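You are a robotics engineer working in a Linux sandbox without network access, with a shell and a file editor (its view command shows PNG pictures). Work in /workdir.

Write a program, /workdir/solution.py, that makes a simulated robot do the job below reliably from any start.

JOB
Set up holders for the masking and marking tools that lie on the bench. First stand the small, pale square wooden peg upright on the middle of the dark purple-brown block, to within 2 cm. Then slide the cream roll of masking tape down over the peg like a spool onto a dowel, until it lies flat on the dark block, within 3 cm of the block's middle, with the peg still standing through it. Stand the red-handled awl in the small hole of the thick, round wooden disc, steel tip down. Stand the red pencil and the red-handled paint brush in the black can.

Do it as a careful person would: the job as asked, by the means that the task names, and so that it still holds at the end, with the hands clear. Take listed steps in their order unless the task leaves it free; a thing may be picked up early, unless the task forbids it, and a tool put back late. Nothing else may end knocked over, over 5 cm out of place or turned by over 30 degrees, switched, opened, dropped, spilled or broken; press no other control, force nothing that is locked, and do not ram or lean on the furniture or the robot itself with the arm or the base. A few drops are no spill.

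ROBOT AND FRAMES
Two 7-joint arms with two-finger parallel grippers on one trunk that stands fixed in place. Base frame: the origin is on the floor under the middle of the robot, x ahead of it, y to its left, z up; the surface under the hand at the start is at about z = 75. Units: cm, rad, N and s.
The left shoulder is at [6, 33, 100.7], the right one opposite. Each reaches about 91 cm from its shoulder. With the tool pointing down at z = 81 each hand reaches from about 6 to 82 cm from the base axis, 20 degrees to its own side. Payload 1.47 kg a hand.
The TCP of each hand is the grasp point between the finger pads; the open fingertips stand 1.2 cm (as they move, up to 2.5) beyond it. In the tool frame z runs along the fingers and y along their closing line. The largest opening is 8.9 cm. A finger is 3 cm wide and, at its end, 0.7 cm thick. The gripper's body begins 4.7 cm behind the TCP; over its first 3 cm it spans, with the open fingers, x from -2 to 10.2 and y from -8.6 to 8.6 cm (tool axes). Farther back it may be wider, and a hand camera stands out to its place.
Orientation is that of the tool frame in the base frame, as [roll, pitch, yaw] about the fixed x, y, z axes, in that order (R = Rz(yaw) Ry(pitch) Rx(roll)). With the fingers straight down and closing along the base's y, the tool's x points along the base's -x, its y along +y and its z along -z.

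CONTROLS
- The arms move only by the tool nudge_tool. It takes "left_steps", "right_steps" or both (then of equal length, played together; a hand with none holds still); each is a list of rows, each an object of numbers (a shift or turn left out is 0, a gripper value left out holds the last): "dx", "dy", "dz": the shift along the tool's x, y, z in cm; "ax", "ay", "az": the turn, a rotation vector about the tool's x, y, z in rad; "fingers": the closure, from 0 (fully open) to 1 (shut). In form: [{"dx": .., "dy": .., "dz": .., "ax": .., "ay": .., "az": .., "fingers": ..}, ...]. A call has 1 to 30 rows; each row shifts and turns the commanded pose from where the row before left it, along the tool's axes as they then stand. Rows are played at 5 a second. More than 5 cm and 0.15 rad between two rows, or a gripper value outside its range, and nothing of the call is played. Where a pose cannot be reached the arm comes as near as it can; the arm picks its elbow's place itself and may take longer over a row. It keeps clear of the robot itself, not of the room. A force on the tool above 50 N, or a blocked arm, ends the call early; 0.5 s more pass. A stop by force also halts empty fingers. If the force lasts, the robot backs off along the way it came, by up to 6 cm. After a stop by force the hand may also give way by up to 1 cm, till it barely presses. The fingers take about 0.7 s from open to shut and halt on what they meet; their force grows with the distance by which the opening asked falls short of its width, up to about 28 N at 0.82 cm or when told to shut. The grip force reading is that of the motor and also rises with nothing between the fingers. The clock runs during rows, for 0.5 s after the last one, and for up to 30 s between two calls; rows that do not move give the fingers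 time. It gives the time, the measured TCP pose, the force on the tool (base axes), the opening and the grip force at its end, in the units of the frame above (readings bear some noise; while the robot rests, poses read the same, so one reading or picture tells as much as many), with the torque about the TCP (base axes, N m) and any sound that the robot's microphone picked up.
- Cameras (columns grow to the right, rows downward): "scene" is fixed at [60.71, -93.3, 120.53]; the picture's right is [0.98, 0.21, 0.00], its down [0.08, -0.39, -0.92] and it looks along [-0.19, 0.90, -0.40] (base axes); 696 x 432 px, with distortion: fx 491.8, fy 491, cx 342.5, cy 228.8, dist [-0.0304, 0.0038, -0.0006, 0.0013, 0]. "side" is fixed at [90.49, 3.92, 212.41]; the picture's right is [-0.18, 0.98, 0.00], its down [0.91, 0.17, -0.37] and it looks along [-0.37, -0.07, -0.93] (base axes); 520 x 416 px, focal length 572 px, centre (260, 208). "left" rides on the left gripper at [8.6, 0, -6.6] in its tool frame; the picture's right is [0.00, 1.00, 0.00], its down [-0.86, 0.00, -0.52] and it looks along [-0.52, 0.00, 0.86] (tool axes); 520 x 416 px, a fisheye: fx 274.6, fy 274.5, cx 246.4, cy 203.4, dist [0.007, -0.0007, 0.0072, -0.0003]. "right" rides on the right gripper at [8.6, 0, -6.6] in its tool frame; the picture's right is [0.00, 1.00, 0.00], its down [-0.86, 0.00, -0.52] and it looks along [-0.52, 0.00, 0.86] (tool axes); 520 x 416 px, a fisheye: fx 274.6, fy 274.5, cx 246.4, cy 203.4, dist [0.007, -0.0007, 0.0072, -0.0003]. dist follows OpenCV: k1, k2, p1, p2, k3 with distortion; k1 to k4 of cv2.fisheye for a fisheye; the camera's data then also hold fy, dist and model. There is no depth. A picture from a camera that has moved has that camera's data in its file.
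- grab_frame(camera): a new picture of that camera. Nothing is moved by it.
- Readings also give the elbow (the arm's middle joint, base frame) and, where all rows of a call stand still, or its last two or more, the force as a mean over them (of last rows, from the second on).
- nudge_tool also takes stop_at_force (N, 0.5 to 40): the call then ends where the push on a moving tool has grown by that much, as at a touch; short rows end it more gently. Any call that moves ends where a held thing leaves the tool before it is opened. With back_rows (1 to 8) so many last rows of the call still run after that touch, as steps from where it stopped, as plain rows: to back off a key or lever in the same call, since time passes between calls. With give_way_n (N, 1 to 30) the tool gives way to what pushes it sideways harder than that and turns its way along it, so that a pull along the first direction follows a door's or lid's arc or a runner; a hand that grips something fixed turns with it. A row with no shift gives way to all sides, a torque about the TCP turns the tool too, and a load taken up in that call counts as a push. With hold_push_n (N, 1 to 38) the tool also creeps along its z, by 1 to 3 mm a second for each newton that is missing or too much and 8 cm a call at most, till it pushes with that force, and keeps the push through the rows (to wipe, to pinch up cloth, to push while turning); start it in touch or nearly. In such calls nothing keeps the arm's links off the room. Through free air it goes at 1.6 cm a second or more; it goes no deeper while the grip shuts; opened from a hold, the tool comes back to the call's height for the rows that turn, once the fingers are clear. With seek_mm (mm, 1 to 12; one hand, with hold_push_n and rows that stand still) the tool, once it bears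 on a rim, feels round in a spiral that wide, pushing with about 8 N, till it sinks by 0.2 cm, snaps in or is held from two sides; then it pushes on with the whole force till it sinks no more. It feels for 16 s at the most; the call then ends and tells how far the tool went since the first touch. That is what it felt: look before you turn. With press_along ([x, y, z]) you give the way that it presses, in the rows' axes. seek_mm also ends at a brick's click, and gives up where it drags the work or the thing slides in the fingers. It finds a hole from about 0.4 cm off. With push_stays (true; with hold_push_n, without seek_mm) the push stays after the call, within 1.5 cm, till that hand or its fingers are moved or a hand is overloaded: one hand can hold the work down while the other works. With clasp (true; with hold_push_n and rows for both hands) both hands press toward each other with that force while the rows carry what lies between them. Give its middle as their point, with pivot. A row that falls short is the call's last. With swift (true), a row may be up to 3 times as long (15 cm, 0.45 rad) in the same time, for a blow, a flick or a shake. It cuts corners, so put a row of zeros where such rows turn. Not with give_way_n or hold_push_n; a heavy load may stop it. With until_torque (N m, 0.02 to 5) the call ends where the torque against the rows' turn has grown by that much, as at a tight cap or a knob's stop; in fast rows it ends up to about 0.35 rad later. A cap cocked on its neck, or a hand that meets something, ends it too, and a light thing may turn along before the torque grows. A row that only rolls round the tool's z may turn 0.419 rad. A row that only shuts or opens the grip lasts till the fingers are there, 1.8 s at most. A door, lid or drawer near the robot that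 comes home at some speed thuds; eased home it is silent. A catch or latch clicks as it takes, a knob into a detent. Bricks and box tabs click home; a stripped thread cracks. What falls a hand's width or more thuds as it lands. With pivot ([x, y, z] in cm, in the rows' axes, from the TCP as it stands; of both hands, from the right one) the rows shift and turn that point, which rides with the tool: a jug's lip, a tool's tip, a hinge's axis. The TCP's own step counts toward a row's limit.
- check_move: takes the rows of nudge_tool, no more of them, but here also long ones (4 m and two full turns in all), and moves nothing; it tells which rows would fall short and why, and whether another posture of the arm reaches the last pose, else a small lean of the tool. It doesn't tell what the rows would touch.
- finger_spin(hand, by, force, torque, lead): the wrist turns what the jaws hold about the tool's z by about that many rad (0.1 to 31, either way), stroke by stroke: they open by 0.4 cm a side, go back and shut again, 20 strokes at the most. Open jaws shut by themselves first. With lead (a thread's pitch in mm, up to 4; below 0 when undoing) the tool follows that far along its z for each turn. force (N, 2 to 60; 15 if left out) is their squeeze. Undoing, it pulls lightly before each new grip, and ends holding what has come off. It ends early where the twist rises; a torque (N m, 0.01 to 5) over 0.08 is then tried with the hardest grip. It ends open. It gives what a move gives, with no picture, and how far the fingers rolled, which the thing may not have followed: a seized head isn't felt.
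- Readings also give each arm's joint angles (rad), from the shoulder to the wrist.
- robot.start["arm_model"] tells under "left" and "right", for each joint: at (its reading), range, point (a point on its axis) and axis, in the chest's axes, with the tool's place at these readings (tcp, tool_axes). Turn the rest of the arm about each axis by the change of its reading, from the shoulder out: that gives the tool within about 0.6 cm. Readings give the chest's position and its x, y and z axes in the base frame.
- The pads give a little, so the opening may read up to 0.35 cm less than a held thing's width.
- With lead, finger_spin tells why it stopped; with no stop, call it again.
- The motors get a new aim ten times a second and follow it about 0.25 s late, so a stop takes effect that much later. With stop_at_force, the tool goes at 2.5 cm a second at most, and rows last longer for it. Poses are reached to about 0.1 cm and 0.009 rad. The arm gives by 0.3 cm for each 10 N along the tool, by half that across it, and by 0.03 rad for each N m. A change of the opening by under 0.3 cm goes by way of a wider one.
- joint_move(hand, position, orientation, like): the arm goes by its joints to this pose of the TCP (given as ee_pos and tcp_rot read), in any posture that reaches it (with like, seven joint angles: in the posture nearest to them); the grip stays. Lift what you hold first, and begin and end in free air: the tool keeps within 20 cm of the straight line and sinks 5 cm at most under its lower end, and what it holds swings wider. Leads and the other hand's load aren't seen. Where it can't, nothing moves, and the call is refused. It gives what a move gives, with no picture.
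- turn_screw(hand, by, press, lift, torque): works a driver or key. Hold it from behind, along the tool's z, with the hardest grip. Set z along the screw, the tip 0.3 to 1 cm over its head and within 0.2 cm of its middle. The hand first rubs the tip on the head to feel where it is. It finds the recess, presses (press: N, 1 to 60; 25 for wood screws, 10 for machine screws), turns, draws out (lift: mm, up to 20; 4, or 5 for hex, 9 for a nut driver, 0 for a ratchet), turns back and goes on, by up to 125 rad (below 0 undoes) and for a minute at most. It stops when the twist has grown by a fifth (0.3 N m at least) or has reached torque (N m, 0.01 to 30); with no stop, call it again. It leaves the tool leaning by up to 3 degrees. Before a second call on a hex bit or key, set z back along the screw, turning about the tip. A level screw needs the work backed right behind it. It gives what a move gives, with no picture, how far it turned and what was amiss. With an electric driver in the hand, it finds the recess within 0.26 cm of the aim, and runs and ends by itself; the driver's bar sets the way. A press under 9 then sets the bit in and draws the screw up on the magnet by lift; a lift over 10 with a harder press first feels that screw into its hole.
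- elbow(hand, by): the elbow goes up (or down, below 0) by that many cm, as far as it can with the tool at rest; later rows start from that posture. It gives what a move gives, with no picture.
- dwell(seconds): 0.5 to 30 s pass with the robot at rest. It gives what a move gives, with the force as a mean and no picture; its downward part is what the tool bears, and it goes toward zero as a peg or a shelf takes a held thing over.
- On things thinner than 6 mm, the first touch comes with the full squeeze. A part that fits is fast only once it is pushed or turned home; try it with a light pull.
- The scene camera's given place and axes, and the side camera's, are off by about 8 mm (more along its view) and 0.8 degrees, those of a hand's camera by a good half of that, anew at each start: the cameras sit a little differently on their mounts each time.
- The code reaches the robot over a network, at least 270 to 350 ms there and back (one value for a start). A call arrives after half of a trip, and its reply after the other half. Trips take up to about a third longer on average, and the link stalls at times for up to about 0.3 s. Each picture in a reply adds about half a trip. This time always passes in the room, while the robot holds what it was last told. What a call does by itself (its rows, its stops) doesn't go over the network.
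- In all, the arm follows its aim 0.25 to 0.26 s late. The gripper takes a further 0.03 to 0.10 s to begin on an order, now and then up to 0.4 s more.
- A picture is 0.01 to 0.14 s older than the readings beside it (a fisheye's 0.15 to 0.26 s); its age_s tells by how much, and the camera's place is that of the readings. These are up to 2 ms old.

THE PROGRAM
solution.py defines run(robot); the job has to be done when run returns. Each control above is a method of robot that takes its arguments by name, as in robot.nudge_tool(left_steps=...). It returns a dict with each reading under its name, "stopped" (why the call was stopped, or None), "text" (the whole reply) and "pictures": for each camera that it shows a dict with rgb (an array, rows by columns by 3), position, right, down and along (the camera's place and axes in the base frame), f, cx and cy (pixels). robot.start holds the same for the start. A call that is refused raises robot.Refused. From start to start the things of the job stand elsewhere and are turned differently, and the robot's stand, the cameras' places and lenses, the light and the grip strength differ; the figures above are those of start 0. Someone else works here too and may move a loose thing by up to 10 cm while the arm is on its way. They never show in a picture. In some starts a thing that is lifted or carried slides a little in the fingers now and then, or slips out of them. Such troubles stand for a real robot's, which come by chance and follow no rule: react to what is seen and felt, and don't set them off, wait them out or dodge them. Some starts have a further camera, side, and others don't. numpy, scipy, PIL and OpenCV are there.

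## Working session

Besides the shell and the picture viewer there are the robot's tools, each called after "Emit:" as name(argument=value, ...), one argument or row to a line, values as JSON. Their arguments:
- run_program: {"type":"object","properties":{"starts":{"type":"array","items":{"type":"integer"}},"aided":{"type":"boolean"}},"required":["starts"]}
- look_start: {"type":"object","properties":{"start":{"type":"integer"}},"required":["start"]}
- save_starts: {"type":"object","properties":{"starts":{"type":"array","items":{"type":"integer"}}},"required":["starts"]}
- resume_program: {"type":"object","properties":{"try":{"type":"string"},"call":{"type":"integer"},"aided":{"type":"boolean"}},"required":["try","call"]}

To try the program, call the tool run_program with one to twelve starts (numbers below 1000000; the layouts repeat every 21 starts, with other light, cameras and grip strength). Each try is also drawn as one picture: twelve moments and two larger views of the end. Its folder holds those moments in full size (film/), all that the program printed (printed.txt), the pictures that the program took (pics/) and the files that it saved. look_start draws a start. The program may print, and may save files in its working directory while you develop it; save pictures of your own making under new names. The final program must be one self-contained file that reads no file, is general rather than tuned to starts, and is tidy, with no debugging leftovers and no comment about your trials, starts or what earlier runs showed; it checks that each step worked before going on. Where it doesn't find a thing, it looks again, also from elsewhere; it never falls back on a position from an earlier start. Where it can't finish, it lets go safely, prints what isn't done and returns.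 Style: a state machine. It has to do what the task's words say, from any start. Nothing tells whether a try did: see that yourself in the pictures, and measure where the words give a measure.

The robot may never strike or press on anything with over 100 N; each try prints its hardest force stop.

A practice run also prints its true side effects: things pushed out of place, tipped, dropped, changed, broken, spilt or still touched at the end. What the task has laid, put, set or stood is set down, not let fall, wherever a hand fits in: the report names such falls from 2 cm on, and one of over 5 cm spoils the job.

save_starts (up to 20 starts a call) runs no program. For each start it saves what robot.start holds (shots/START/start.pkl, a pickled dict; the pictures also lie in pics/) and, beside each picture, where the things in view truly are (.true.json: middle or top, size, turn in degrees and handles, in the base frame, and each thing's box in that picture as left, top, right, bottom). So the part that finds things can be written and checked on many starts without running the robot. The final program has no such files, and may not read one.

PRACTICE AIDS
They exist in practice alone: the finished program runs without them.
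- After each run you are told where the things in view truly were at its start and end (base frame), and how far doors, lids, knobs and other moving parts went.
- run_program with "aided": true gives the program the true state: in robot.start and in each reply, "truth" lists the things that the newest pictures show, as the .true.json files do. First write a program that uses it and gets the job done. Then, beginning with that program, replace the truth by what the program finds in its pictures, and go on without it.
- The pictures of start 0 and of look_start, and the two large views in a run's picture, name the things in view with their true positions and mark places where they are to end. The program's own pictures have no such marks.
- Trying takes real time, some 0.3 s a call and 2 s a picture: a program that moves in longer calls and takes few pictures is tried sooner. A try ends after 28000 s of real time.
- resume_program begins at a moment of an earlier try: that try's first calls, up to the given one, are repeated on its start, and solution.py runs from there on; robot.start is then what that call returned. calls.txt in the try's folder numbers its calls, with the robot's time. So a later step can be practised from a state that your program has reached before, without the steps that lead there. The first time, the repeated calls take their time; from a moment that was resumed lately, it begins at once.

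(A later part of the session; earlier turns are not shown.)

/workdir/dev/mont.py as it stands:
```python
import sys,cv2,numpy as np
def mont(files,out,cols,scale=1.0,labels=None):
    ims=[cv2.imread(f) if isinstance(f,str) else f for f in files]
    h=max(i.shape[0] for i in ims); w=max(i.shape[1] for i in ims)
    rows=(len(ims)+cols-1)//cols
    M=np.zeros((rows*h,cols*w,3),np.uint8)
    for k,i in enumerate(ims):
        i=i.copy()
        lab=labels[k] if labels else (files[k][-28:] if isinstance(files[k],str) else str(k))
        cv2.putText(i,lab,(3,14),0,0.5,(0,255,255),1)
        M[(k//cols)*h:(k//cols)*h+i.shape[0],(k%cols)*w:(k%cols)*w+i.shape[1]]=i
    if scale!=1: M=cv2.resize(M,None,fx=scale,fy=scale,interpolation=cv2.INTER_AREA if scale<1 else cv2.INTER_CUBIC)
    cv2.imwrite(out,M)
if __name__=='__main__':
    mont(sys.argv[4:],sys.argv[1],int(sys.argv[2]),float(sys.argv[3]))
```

View /tmp/m1.png

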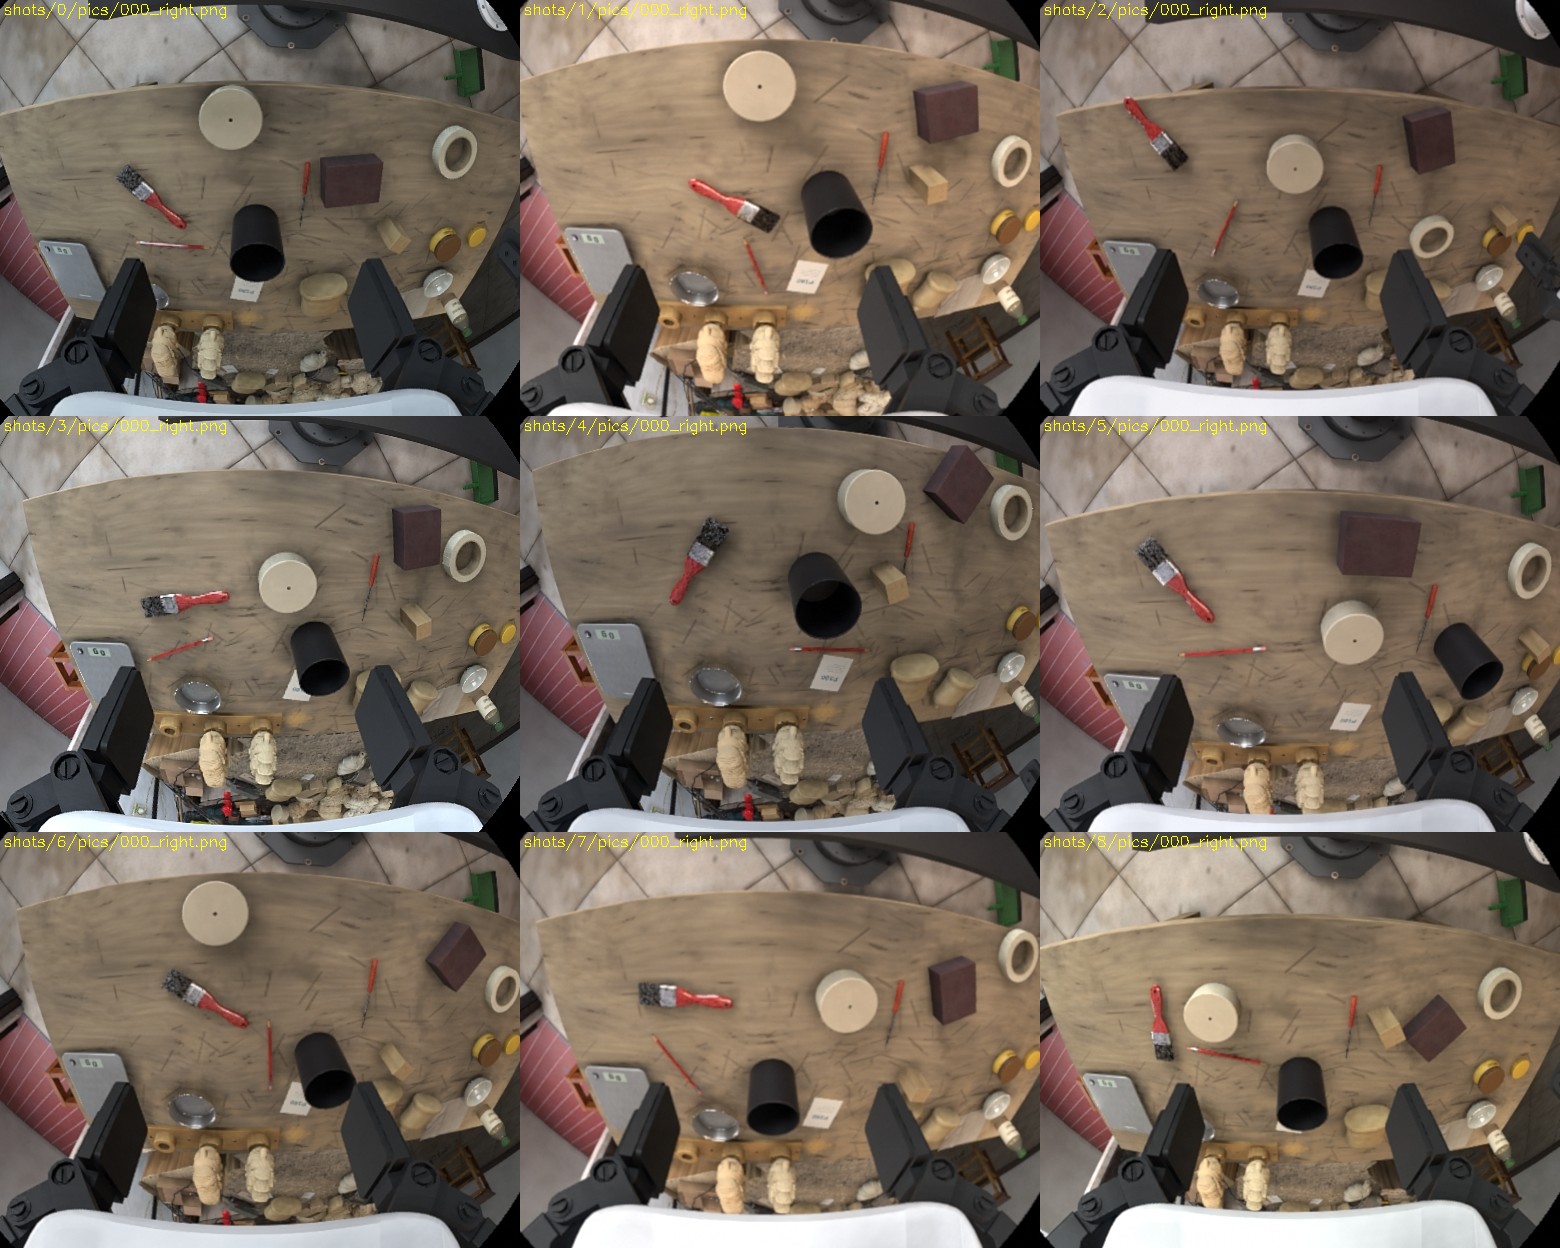

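View /tmp/m2.png

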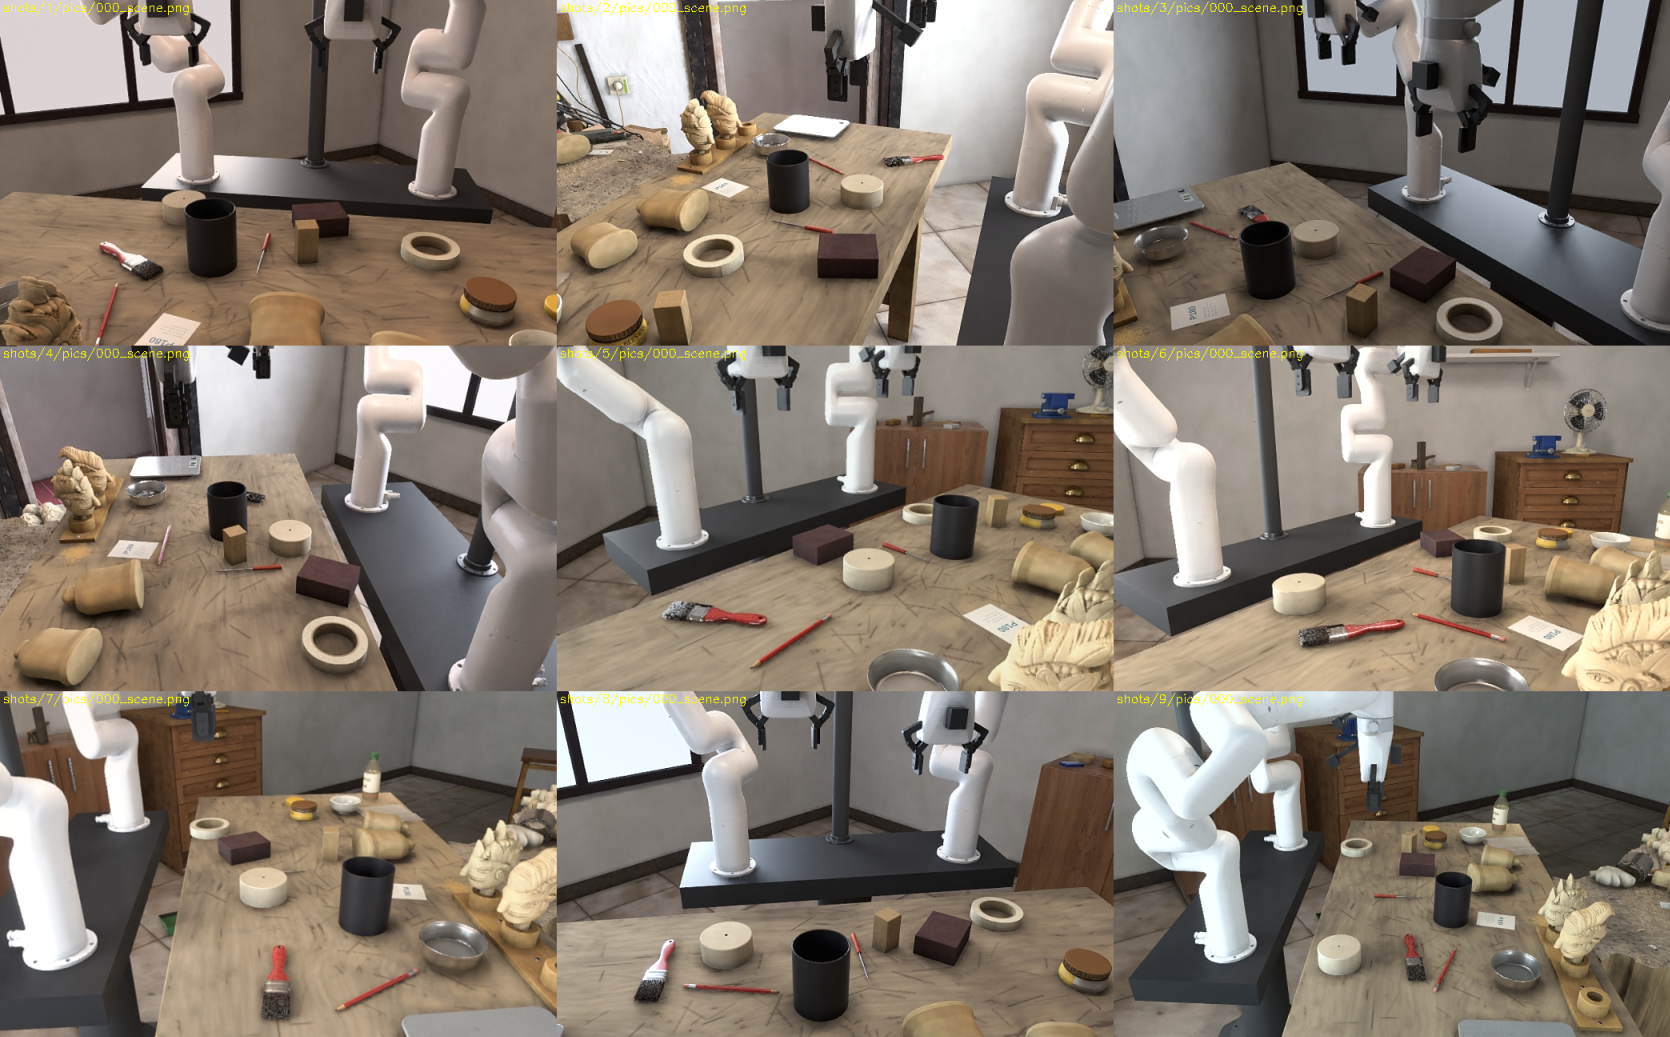

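View /tmp/m3.png

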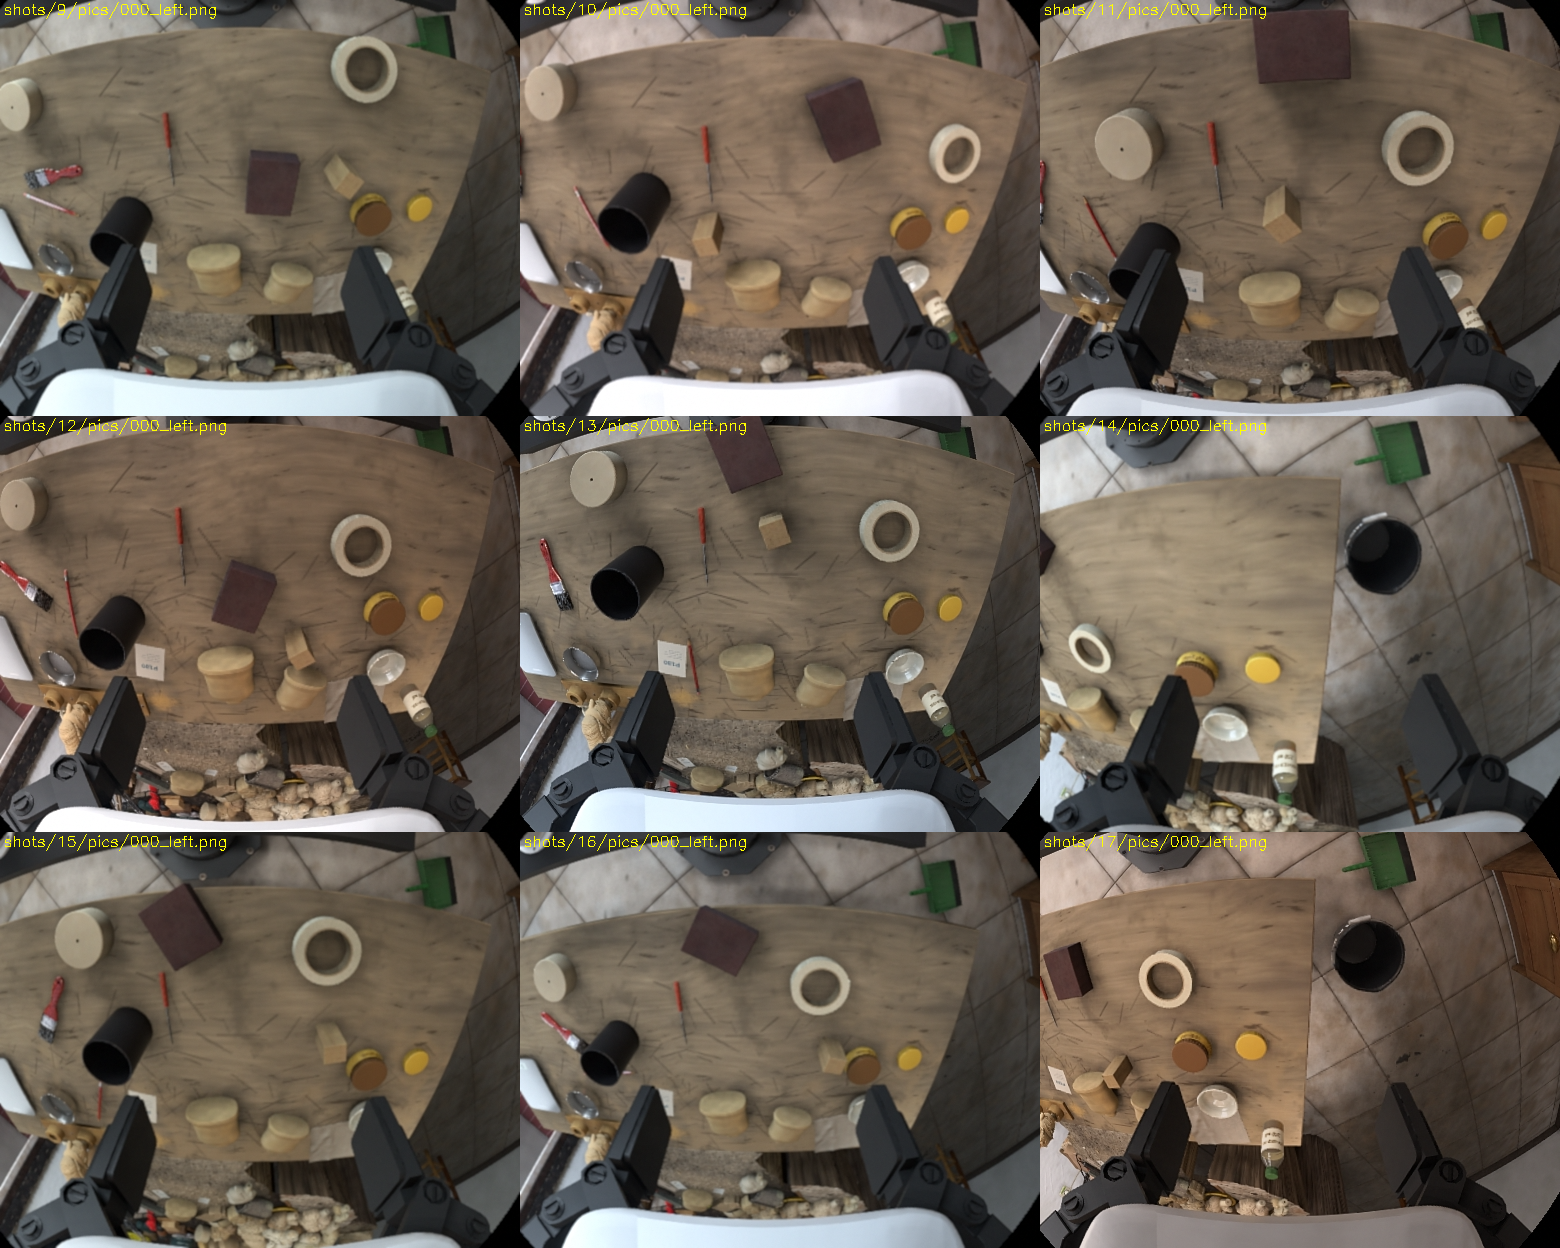

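```bash
cd /workdir; cat > solution.py <<'E'
import numpy as np, time, os, sys, pickle
from scipy.spatial.transform import Rotation as Rot
def pose(r,h):
    return np.array(r[h+'_ee_pos']), Rot.from_euler('xyz',r[h+'_tcp_rot']).as_matrix()
def rows_to(p,R,p1,R1,step=4.0,astep=0.13):
    rv=Rot.from_matrix(R.T@R1).as_rotvec()
    n=max(1,int(np.ceil(max(np.linalg.norm(p1-p)/step,np.linalg.norm(rv)/astep))))
    rows=[];Rc=R
    for i in range(n):
        d=Rc.T@(p1-p)/n
        rows.append(dict(dx=d[0],dy=d[1],dz=d[2],ax=rv[0]/n,ay=rv[1]/n,az=rv[2]/n))
        Rc=Rc@Rot.from_rotvec(rv/n).as_matrix()
    return [{k:float(v) for k,v in r.items()} for r in rows]
def show(tag,r):
    print('---',tag,time.time()%1000,[k for k in r.keys()], list(r.get('pictures',{})))
    print(r['text'])
def run(robot):
    print(os.getcwd(), sys.version, os.cpu_count(), [a for a in dir(robot) if not a.startswith('_')])
    r=robot.start
    p,R=pose(r,'left')
    rows=rows_to(p,R,np.array([45,25,100.]),R)
    show('check',robot.check_move(left_steps=rows))
    show('check far',robot.check_move(left_steps=[dict(dx=-30.),dict(dx=-40.),dict(az=3.)]))
    show('check roll',robot.check_move(left_steps=[dict(az=1.5),dict(az=1.5),dict(az=1.5)]))
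    show('check roll',robot.check_move(left_steps=[dict(az=-1.5),dict(az=-1.5),dict(az=-1.5)]))
    r=robot.nudge_tool(left_steps=rows); show('nudge',r)
    r=robot.grab_frame(camera='left'); show('grab',r)
    r=robot.joint_move(hand='right',position=[45,-25,100],orientation=[3.1416,0,3.1416]); show('joint',r)
    r=robot.dwell(seconds=0.5); show('dwell',r)
    r=robot.nudge_tool(right_steps=[dict(fingers=1.0)]); show('close',r)
    r=robot.nudge_tool(right_steps=[dict(fingers=0.5)]); show('half',r)
    r=robot.elbow(hand='right',by=-5); show('elbow',r)
    r=robot.nudge_tool(right_steps=[dict(dz=-1.0)]*3); show('after',r)
E
```

```text
(no output)
```

Emit:
run_program(
  starts=[0],
  aided=true,
)

```text
start 0: the program ran to its end; ended at 12 s after 12 calls; force stops 0; side effects: none; picture: runs/003_start0/film.png
truly, at the start (base frame, cm): upright wood block middle [59.3, 13.4, 78.9], turned -116.0 degrees; dark wood block middle [47.6, 1.3, 77.2], turned 97.0 degrees; masking tape middle [40.6, 25.9, 76.2], turned 87.0 degrees; red-handled awl middle [52.5, -7.0, 75.4], turned -90.0 degrees; bored round plinth middle [36.3, -20.7, 77.3], turned 36.0 degrees; pencil middle [64.9, -34.9, 75.4], turned 87.0 degrees; black can middle [59.0, -16.3, 81.0], turned 25.0 degrees; paint brush middle [52.9, -37.1, 75.7], turned -139.0 degrees
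truly, at the end (base frame, cm): upright wood block middle [59.3, 13.4, 78.9], turned -116.0 degrees; dark wood block middle [47.6, 1.3, 77.2], turned 97.0 degrees; masking tape middle [40.6, 25.9, 76.2], turned 87.0 degrees; red-handled awl middle [52.5, -7.0, 75.4], turned -90.0 degrees; bored round plinth middle [36.3, -20.7, 77.3], turned 36.0 degrees; pencil middle [64.9, -34.9, 75.4], turned 87.0 degrees; black can middle [59.0, -16.3, 81.0], turned 25.0 degrees; paint brush middle [52.9, -37.1, 75.7], turned -139.0 degrees; wax tin lid middle [65.0, 33.0, 78.8], turned -90.0 degrees; wax tin middle [65.0, 33.0, 77.0], turned -90.0 degrees; wax cake middle [64.0, 46.0, 75.9], turned -90.0 degrees; oil dish middle [79.0, 37.0, 77.1], turned -90.0 degrees; sandpaper sheet middle [79.0, -18.0, 75.0]
ight joints allow a turn about the tool's z of: [5.934, -1.047]
chest position: [0.01, -0.0, 100.71]
chest axes: [[1.0, 0.0, 0.0], [0.0, 1.0, 0.0], [0.0, 0.0, 1.0]]
--- elbow 240.2493405342102 ['stopped', 'text', 'time', 'left_ee_pos', 'left_tcp_rot', 'left_wrist_force', 'left_moment', 'left_grip_width', 'left_gripper_force', 'left_joint angles', 'left_elbow', 'right_ee_pos', 'right_tcp_rot', 'right_wrist_force', 'right_moment', 'right_grip_width', 'right_gripper_force', 'right_joint angles', 'right_elbow', 'chest position', 'chest axes', 'truth', 'pictures'] []
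time: 10.8
left_ee_pos: [44.93, 24.95, 99.97]
left_tcp_rot: [3.14, 0.0, 3.142]
left_wrist_force: [0.9, 0.5, 0.1]
left_moment: [0.03, 0.01, -0.02]
left_grip_width: 8.88
left_gripper_force: 0.0
left_joint angles: [0.614, -0.283, -0.372, 2.218, -0.112, 1.19, -2.843]
left_elbow: [4.16, 36.5, 130.6]
right_ee_pos: [45.03, -25.05, 100.0]
right_tcp_rot: [3.14, -0.004, 3.138]
right_wrist_force: [0.7, -0.9, -0.6]
right_moment: [0.07, 0.05, -0.02]
right_grip_width: 4.5
right_gripper_force: 0.0
right_joint angles: [1.587, -0.73, -1.087, 2.169, -0.637, 1.407, -2.388]
right_elbow: [10.91, -50.85, 123.98]
chest position: [0.02, -0.02, 100.71]
chest axes: [[1.0, 0.0, -0.0001], [0.0, 1.0, 0.0002], [0.0001, -0.0002, 1.0]]
--- after 241.90917539596558 ['stopped', 'text', 'time', 'left_ee_pos', 'left_tcp_rot', 'left_wrist_force', 'left_moment', 'left_grip_width', 'left_gripper_force', 'left_joint angles', 'left_elbow', 'right_ee_pos', 'right_tcp_rot', 'right_wrist_force', 'right_moment', 'right_grip_width', 'right_gripper_force', 'right_joint angles', 'right_elbow', "right joints allow a turn about the tool's z of", 'chest position', 'chest axes', 'truth', 'pictures'] []
time: 12.3
left_ee_pos: [44.92, 24.97, 99.98]
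left_tcp_rot: [3.14, 0.0, 3.142]
left_wrist_force: [0.3, 0.5, 1.2]
left_moment: [-0.03, 0.0, -0.01]
left_grip_width: 8.88
left_gripper_force: 0.0
left_joint angles: [0.614, -0.283, -0.372, 2.217, -0.11, 1.19, -2.843]
left_elbow: [4.43, 36.56, 130.24]
right_ee_pos: [44.96, -25.02, 103.06]
right_tcp_rot: [3.14, -0.004, 3.14]
right_wrist_force: [0.5, 0.4, -0.3]
right_moment: [-0.01, 0.02, -0.02]
right_grip_width: 4.5
right_gripper_force: 0.0
right_joint angles: [1.581, -0.714, -1.04, 2.098, -0.6, 1.48, -2.405]
right_elbow: [11.0, -50.23, 124.39]
right joints allow a turn about the tool's z of: [5.934, -1.047]
chest position: [0.01, -0.0, 100.71]
chest axes: [[1.0, 0.0, 0.0], [0.0, 1.0, 0.0], [0.0, 0.0, 1.0]]
```

```bash
cd /workdir; ls -R runs/003_start0 | head -40; cat runs/003_start0/calls.txt; grep -v -E "^(chest|left_(wrist|mom|grip)|right_(wrist|mom|grip))" runs/003_start0/printed.txt | cut -c1-600 | sed -E "s/\['stopped', 'text', 'time', 'left_ee_pos'.*'right_elbow',/[../" | head -120
```

```text
runs/003_start0:
calls.txt
film
film.png
pics
printed.txt
solution.py

runs/003_start0/film:
00_0s.png
01_0s.png
02_5s.png
03_5s.png
04_5s.png
05_5s.png
06_11s.png
07_11s.png
08_11s.png
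09_11s.png
10_12s.png
11_12s.png

runs/003_start0/pics:
000_left.json
000_left.png
000_right.json
000_right.png
000_scene.json
000_scene.png
000_side.json
000_side.png
006_left.json
006_left.png
1 0.3 s check_move
2 0.6 s check_move
3 0.9 s check_move
4 1.2 s check_move
5 3.0 s nudge_tool
6 3.3 s grab_frame
7 5.0 s joint_move
8 6.3 s dwell
9 8.0 s nudge_tool
10 9.4 s nudge_tool
11 10.8 s elbow
12 12.3 s nudge_tool
/workdir/runs/003_start0 3.13.15 (main, Aug  5 2026, 12:25:43) [GCC 15.3.0] 2 ['Refused', 'start']
--- check 229.23193955421448 ['stopped', 'text', 'every row is in reach', 'truth', 'pictures'] []
every row is in reach
--- check far 230.053484916687 ['stopped', 'text', 'left hand would fall short', 'truth', 'pictures'] []
left hand would fall short: row 1, 2, 3 (row 1: the arm is stretched; short by 3.1 cm and 0.0 rad; no clear posture reaches the last pose from here)
--- check roll 230.7436592578888 ['stopped', 'text', 'left hand would fall short', 'truth', 'pictures'] []
left hand would fall short: row 2, 3 (row 2: joint 1, 7 at its end (1 is at the shoulder); short by 0.1 cm and 1.274 rad; another posture of the arm reaches the last pose)
--- check roll 231.1543688774109 ['stopped', 'text', 'every row is in reach', 'truth', 'pictures'] []
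every row is in reach
--- nudge 232.41988229751587 [.. "left joints allow a turn about the tool's z of", 'chest position', 'chest axes', 'truth', 'pictures'] []
time: 3.0
left_ee_pos: [44.93, 25.0, 99.93]
left_tcp_rot: [-3.142, -0.002, 3.14]
left_joint angles: [0.614, -0.281, -0.374, 2.217, -0.108, 1.19, -2.847]
left_elbow: [4.59, 36.69, 130.15]
right_ee_pos: [34.86, -17.82, 114.97]
right_tcp_rot: [-3.141, 0.0, -3.141]
right_joint angles: [1.208, -0.557, -0.476, 1.95, -0.246, 1.691, -2.377]
right_elbow: [4.11, -44.43, 128.05]
left joints allow a turn about the tool's z of: [0.175, -6.109]
--- grab 234.63817310333252 ['stopped', 'text', 'taken', 'truth', 'pictures'] ['left']
taken
--- joint 235.79512929916382 [.. 'chest position', 'chest axes', 'truth', 'pictures'] []
time: 5.0
left_ee_pos: [44.93, 24.96, 99.97]
left_tcp_rot: [3.14, 0.0, 3.142]
left_joint angles: [0.614, -0.283, -0.372, 2.217, -0.11, 1.19, -2.843]
left_elbow: [4.59, 36.69, 130.15]
right_ee_pos: [44.99, -25.02, 99.96]
right_tcp_rot: [3.141, -0.007, 3.138]
right_joint angles: [1.189, -0.412, -0.86, 2.197, -0.321, 1.244, -2.658]
right_elbow: [6.58, -42.35, 129.03]
--- dwell 237.25429606437683 [.. 'chest position', 'chest axes', 'truth', 'pictures'] []
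time: 6.3
left_ee_pos: [44.93, 24.96, 99.98]
left_tcp_rot: [3.14, 0.0, 3.142]
left_mean force: [0.11, -0.02, 0.07]
left_joint angles: [0.614, -0.281, -0.372, 2.217, -0.11, 1.19, -2.843]
left_elbow: [4.59, 36.69, 130.15]
right_ee_pos: [44.99, -24.98, 99.99]
right_tcp_rot: [3.14, -0.004, 3.14]
right_mean force: [0.02, -0.22, 0.01]
right_joint angles: [1.187, -0.415, -0.857, 2.201, -0.325, 1.241, -2.656]
right_elbow: [6.32, -42.65, 129.14]
--- close 238.30875968933105 [.. "right joints allow a turn about the tool's z of", 'chest position', 'chest axes', 'truth', 'pictures'] []
time: 8.0
left_ee_pos: [44.92, 24.97, 99.98]
left_tcp_rot: [3.14, 0.0, 3.142]
left_mean force: [0.04, 0.17, -0.07]
left_joint angles: [0.614, -0.283, -0.372, 2.217, -0.11, 1.19, -2.843]
left_elbow: [4.59, 36.69, 130.15]
right_ee_pos: [44.99, -24.99, 99.99]
right_tcp_rot: [3.14, -0.004, 3.14]
right_mean force: [-0.16, 0.0, -0.21]
right_joint angles: [1.187, -0.415, -0.857, 2.201, -0.325, 1.241, -2.656]
right_elbow: [6.32, -42.65, 129.14]
right joints allow a turn about the tool's z of: [5.934, -1.047]
--- half 239.2757203578949 [.. "right joints allow a turn about the tool's z of", 'chest position', 'chest axes', 'truth', 'pictures'] []
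time: 9.4
left_ee_pos: [44.92, 24.97, 99.98]
left_tcp_rot: [3.14, 0.0, 3.142]
left_mean force: [0.13, -0.03, -0.01]
left_joint angles: [0.614, -0.283, -0.372, 2.217, -0.112, 1.19, -2.843]
left_elbow: [4.59, 36.69, 130.15]
right_ee_pos: [44.99, -24.99, 99.99]
right_tcp_rot: [3.14, -0.004, 3.14]
right_mean force: [0.08, -0.15, 0.22]
right_joint angles: [1.187, -0.415, -0.857, 2.201, -0.325, 1.241, -2.656]
right_elbow: [6.32, -42.65, 129.14]
right joints allow a turn about the tool's z of: [5.934, -1.047]
--- elbow 240.2493405342102 [.. 'chest position', 'chest axes', 'truth', 'pictures'] []
time: 10.8
left_ee_pos: [44.93, 24.95, 99.97]
left_tcp_rot: [3.14, 0.0, 3.142]
left_joint angles: [0.614, -0.283, -0.372, 2.218, -0.112, 1.19, -2.843]
left_elbow: [4.16, 36.5, 130.6]
right_ee_pos: [45.03, -25.05, 100.0]
right_tcp_rot: [3.14, -0.004, 3.138]
right_joint angles: [1.587, -0.73, -1.087, 2.169, -0.637, 1.407, -2.388]
right_elbow: [10.91, -50.85, 123.98]
--- after 241.90917539596558 [.. "right joints allow a turn about the tool's z of", 'chest position', 'chest axes', 'truth', 'pictures'] []
time: 12.3
left_ee_pos: [44.92, 24.97, 99.98]
left_tcp_rot: [3.14, 0.0, 3.142]
left_joint angles: [0.614, -0.283, -0.372, 2.217, -0.11, 1.19, -2.843]
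left_elbow: [4.43, 36.56, 130.24]
right_ee_pos: [44.96, -25.02, 103.06]
right_tcp_rot: [3.14, -0.004, 3.14]
right_joint angles: [1.581, -0.714, -1.04, 2.098, -0.6, 1.48, -2.405]
right_elbow: [11.0, -50.23, 124.39]
right joints allow a turn about the tool's z of: [5.934, -1.047]
```

```bash
cd /workdir; cat > dev/ex.py <<'E'
import numpy as np, pickle, os
from scipy.spatial.transform import Rotation as Rot
CAMP=np.array([8.6,0,-6.6]); 
al=np.array([-0.519,0,0.8548]); dn=np.array([-0.8548,0,-0.519])
CAMR=np.column_stack([[0,1,0],dn,al])
def pose(r,h):
    return np.array(r[h+'_ee_pos']), Rot.from_euler('xyz',r[h+'_tcp_rot']).as_matrix()
def rows_to(p,R,p1,R1,step=4.0,astep=0.13):
    rv=Rot.from_matrix(R.T@R1).as_rotvec()
    n=max(1,int(np.ceil(max(np.linalg.norm(p1-p)/step,np.linalg.norm(rv)/astep))))
    rows=[];Rc=R
    for i in range(n):
        d=Rc.T@(p1-p)/n
        rows.append(dict(dx=d[0],dy=d[1],dz=d[2],ax=rv[0]/n,ay=rv[1]/n,az=rv[2]/n))
        Rc=Rc@Rot.from_rotvec(rv/n).as_matrix()
    return [{k:float(v) for k,v in r.items()} for r in rows]
def down(yaw=0,pitch=0):
    # yaw 0: tool x along -x ; pitch>0: fingers swing toward tool -x (camera side goes down)
    return Rot.from_euler('z',yaw,degrees=True).as_matrix()@np.diag([-1.,1,-1])@Rot.from_euler('y',-pitch,degrees=True).as_matrix()
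class Ex:
    def __init__(s,robot):
        s.robot=robot; s.r=robot.start; s.log=[]
    def go(s,h,p,R,**k):
        rows=rows_to(*pose(s.r,h),np.array(p,float),R)
        for i in range(0,len(rows),30):
            s.r=s.robot.nudge_tool(**{h+'_steps':rows[i:i+30]},**k)
        if s.r['stopped']: print('stopped',s.r['stopped'])
        e=np.linalg.norm(pose(s.r,h)[0]-p)
        if e>0.5: print('short',h,p,e,s.r['text'])
    def jm(s,h,p,R,like=None):
        k={} if like is None else dict(like=[float(v) for v in like])
        s.r=s.robot.joint_move(hand=h,position=[float(v) for v in p],orientation=[float(v) for v in Rot.from_matrix(R).as_euler('xyz')],**k)
    def grip(s,h,f):
        s.r=s.robot.nudge_tool(**{h+'_steps':[dict(fingers=f)]})
    def snap(s,c,tag=''):
        g=s.robot.grab_frame(camera=c)
        s.log.append(dict(tag=tag,cam=c,pic=g['pictures'][c],r={k:v for k,v in s.r.items() if k!='pictures'},truth=g.get('truth')))
    def save(s):
        pickle.dump(dict(log=s.log,start=s.robot.start),open('log.pkl','wb'))
E
cat > solution.py <<'E'
import sys; sys.path.insert(0,'/workdir/dev')
from ex import *
def run(robot):
    e=Ex(robot)
    e.go('left',[45,35,112],down(0))
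    e.go('right',[45,-12,105],down(0))
    e.go('left',[45,18,112],down(-90,0))
    e.go('left',[45,14,113],down(-90,58.7))
    for f in (0,1):
        e.grip('right',f); e.snap('left','xz%g'%f)
    e.go('right',[45,-12,105],down(-90))
    for f in (0,0.5,0.8,1):
        e.grip('right',f); e.snap('left','yz%g'%f); e.snap('right','self%g'%f)
    e.grip('right',0)
    e.go('left',[45,30,112],down(-90,0))
    e.go('left',[45,30,112],down(0,0))
    e.go('right',[45,-12,105],down(0))
    for tag,p in (('disc',[38,-20.7,84]),('awl',[53,-6,91]),('brush',[53,-37,82]),('pencil',[62,-35,82]),('can',[59,-16.3,93])):
        q=pose(e.r,'right')[0]; e.go('right',[q[0],q[1],96],down(0)); e.go('right',[p[0],p[1],96],down(0))
        e.go('right',p,down(0)); e.snap('right',tag)
    e.go('right',[45,-35,105],down(0))
    for tag,p in (('tape',[42,26,84]),('peg',[58,13.4,88]),('block',[48,1.3,88])):
        q=pose(e.r,'left')[0]; e.go('left',[q[0],q[1],96],down(0)); e.go('left',[p[0],p[1],96],down(0))
        e.go('left',p,down(0)); e.snap('left',tag)
    e.save()
E
```

```text
(no output)
```

Emit:
run_program(
  starts=[0],
  aided=true,
)

```text
start 0: the program ran to its end; ended at 83 s after 58 calls; force stops 0; side effects: none; picture: runs/004_start0/film.png
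truly, at the start (base frame, cm): upright wood block middle [59.3, 13.4, 78.9], turned -116.0 degrees; dark wood block middle [47.6, 1.3, 77.2], turned 97.0 degrees; masking tape middle [40.6, 25.9, 76.2], turned 87.0 degrees; red-handled awl middle [52.5, -7.0, 75.4], turned -90.0 degrees; bored round plinth middle [36.3, -20.7, 77.3], turned 36.0 degrees; pencil middle [64.9, -34.9, 75.4], turned 87.0 degrees; black can middle [59.0, -16.3, 81.0], turned 25.0 degrees; paint brush middle [52.9, -37.1, 75.7], turned -139.0 degrees
truly, at the end (base frame, cm): upright wood block middle [59.3, 13.4, 78.9], turned -116.0 degrees; dark wood block middle [47.6, 1.3, 77.2], turned 97.0 degrees; masking tape middle [40.6, 25.9, 76.2], turned 87.0 degrees; red-handled awl middle [52.5, -7.0, 75.4], turned -90.0 degrees; bored round plinth middle [39.4, -12.4, 77.3], turned 38.0 degrees; pencil middle [64.9, -34.9, 75.4], turned 87.0 degrees; black can middle [59.0, -16.3, 81.0], turned 25.0 degrees; paint brush middle [52.9, -37.1, 75.7], turned -139.0 degrees; pale torso blank middle [81.4, 0.9, 78.2], turned 96.0 degrees; wax tin lid middle [65.0, 33.0, 78.8], turned -90.0 degrees; wax tin middle [65.0, 33.0, 77.0], turned -90.0 degrees; sandpaper sheet middle [79.0, -18.0, 75.0]; small torso blank middle [86.1, 16.1, 77.8], turned 74.0 degrees
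truly, parts that move: kitchen scale tare button slides from 0 (shut) to 2 (open) mm: -0 at the start, -0 to -0 on the way, -0 at the end
ach, approached as far as the arm can: row 12 (row 12: the arm would meet the robot's body; short by 1.1 cm and 0.105 rad)
right_ee_pos: [44.92, -12.04, 104.96]
right_tcp_rot: [-3.141, 0.0, -3.141]
right_wrist_force: [0.3, -0.7, 0.4]
right_moment: [-0.01, 0.01, 0.02]
right_grip_width: 8.88
right_gripper_force: 0.0
right_joint angles: [1.25, -0.169, -0.695, 1.943, -0.112, 1.332, -2.553]
right_elbow: [8.77, -34.9, 130.35]
left joints allow a turn about the tool's z of: [0.0, -6.283]
chest position: [0.01, -0.0, 100.71]
chest axes: [[1.0, 0.0, 0.0], [0.0, 1.0, 0.0], [0.0, 0.0, 1.0]]
short left [45, 14, 113] 5.371228909663039 time: 9.5
left_ee_pos: [45.01, 19.32, 112.26]
left_tcp_rot: [-3.124, 0.197, 1.753]
left_wrist_force: [-0.4, -0.1, 0.1]
left_moment: [-0.01, -0.02, 0.03]
left_grip_width: 8.88
left_gripper_force: 0.1
left_joint angles: [2.932, -1.716, -0.232, 1.737, -1.499, 2.714, -3.061]
left_elbow: [35.36, 37.95, 101.54]
left hand out of reach, approached as far as the arm can: row 3 (row 3: the arm would meet the robot's body; short by 0.7 cm and 0.122 rad)
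right_ee_pos: [44.92, -12.06, 104.96]
right_tcp_rot: [-3.141, 0.0, -3.141]
right_wrist_force: [0.6, -0.2, -0.5]
right_moment: [0.01, 0.01, -0.02]
right_grip_width: 8.88
right_gripper_force: 0.0
right_joint angles: [1.25, -0.171, -0.695, 1.943, -0.112, 1.332, -2.553]
right_elbow: [8.77, -34.9, 130.35]
left joints allow a turn about the tool's z of: [0.0, -6.283]
chest position: [0.01, -0.0, 100.71]
chest axes: [[1.0, 0.0, 0.0], [0.0, 1.0, 0.0], [0.0, 0.0, 1.0]]
short left [45, 30, 112] 10.773212148658356 time: 29.4
left_ee_pos: [45.04, 19.23, 112.26]
left_tcp_rot: [-3.124, 0.195, 1.752]
left_wrist_force: [0.6, 0.3, 0.5]
left_moment: [0.01, -0.01, 0.04]
left_grip_width: 8.88
left_gripper_force: 0.1
left_joint angles: [2.932, -1.716, -0.234, 1.735, -1.499, 2.712, -3.063]
left_elbow: [35.36, 37.95, 101.54]
left hand out of reach, approached as far as the arm can: row 1 (row 1: joint 7 at its end (1 is at the shoulder); short by 3.5 cm and 0.087 rad)
right_ee_pos: [45.09, -11.89, 105.03]
right_tcp_rot: [-3.14, 0.0, 1.569]
right_wrist_force: [-0.1, -0.3, 0.8]
right_moment: [0.02, 0.01, -0.01]
right_grip_width: 8.89
right_gripper_force: 0.1
right_joint angles: [1.068, -0.14, -0.534, 1.93, -0.072, 1.332, -1.014]
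right_elbow: [8.44, -33.98, 130.36]
left joints allow a turn about the tool's z of: [0.0, -6.283]
chest position: [0.01, -0.0, 100.71]
chest axes: [[1.0, 0.0, 0.0], [0.0, 1.0, 0.0], [0.0, 0.0, 1.0]]
```

```bash
cd /workdir; cat > dev/showlog.py <<'E'
import sys,pickle,cv2
sys.path.insert(0,'/workdir/dev')
from mont import mont
L=pickle.load(open(sys.argv[1]+'/log.pkl','rb'))['log']
idx=[int(a) for a in sys.argv[4:]] or range(len(L))
print([(i,l['tag']) for i,l in enumerate(L)])
mont([L[i]['pic']['rgb'][:,:,::-1] for i in idx],'/tmp/m.png',int(sys.argv[2]),float(sys.argv[3]),[f"{i} {L[i]['tag']}" for i in idx])
E
python3 dev/showlog.py runs/004_start0 3 1 3 7 9 10 11 12 13 14 15 16 17 2
```

```text
[(0, 'xz0'), (1, 'xz1'), (2, 'yz0'), (3, 'self0'), (4, 'yz0.5'), (5, 'self0.5'), (6, 'yz0.8'), (7, 'self0.8'), (8, 'yz1'), (9, 'self1'), (10, 'disc'), (11, 'awl'), (12, 'brush'), (13, 'pencil'), (14, 'can'), (15, 'tape'), (16, 'peg'), (17, 'block')]
```

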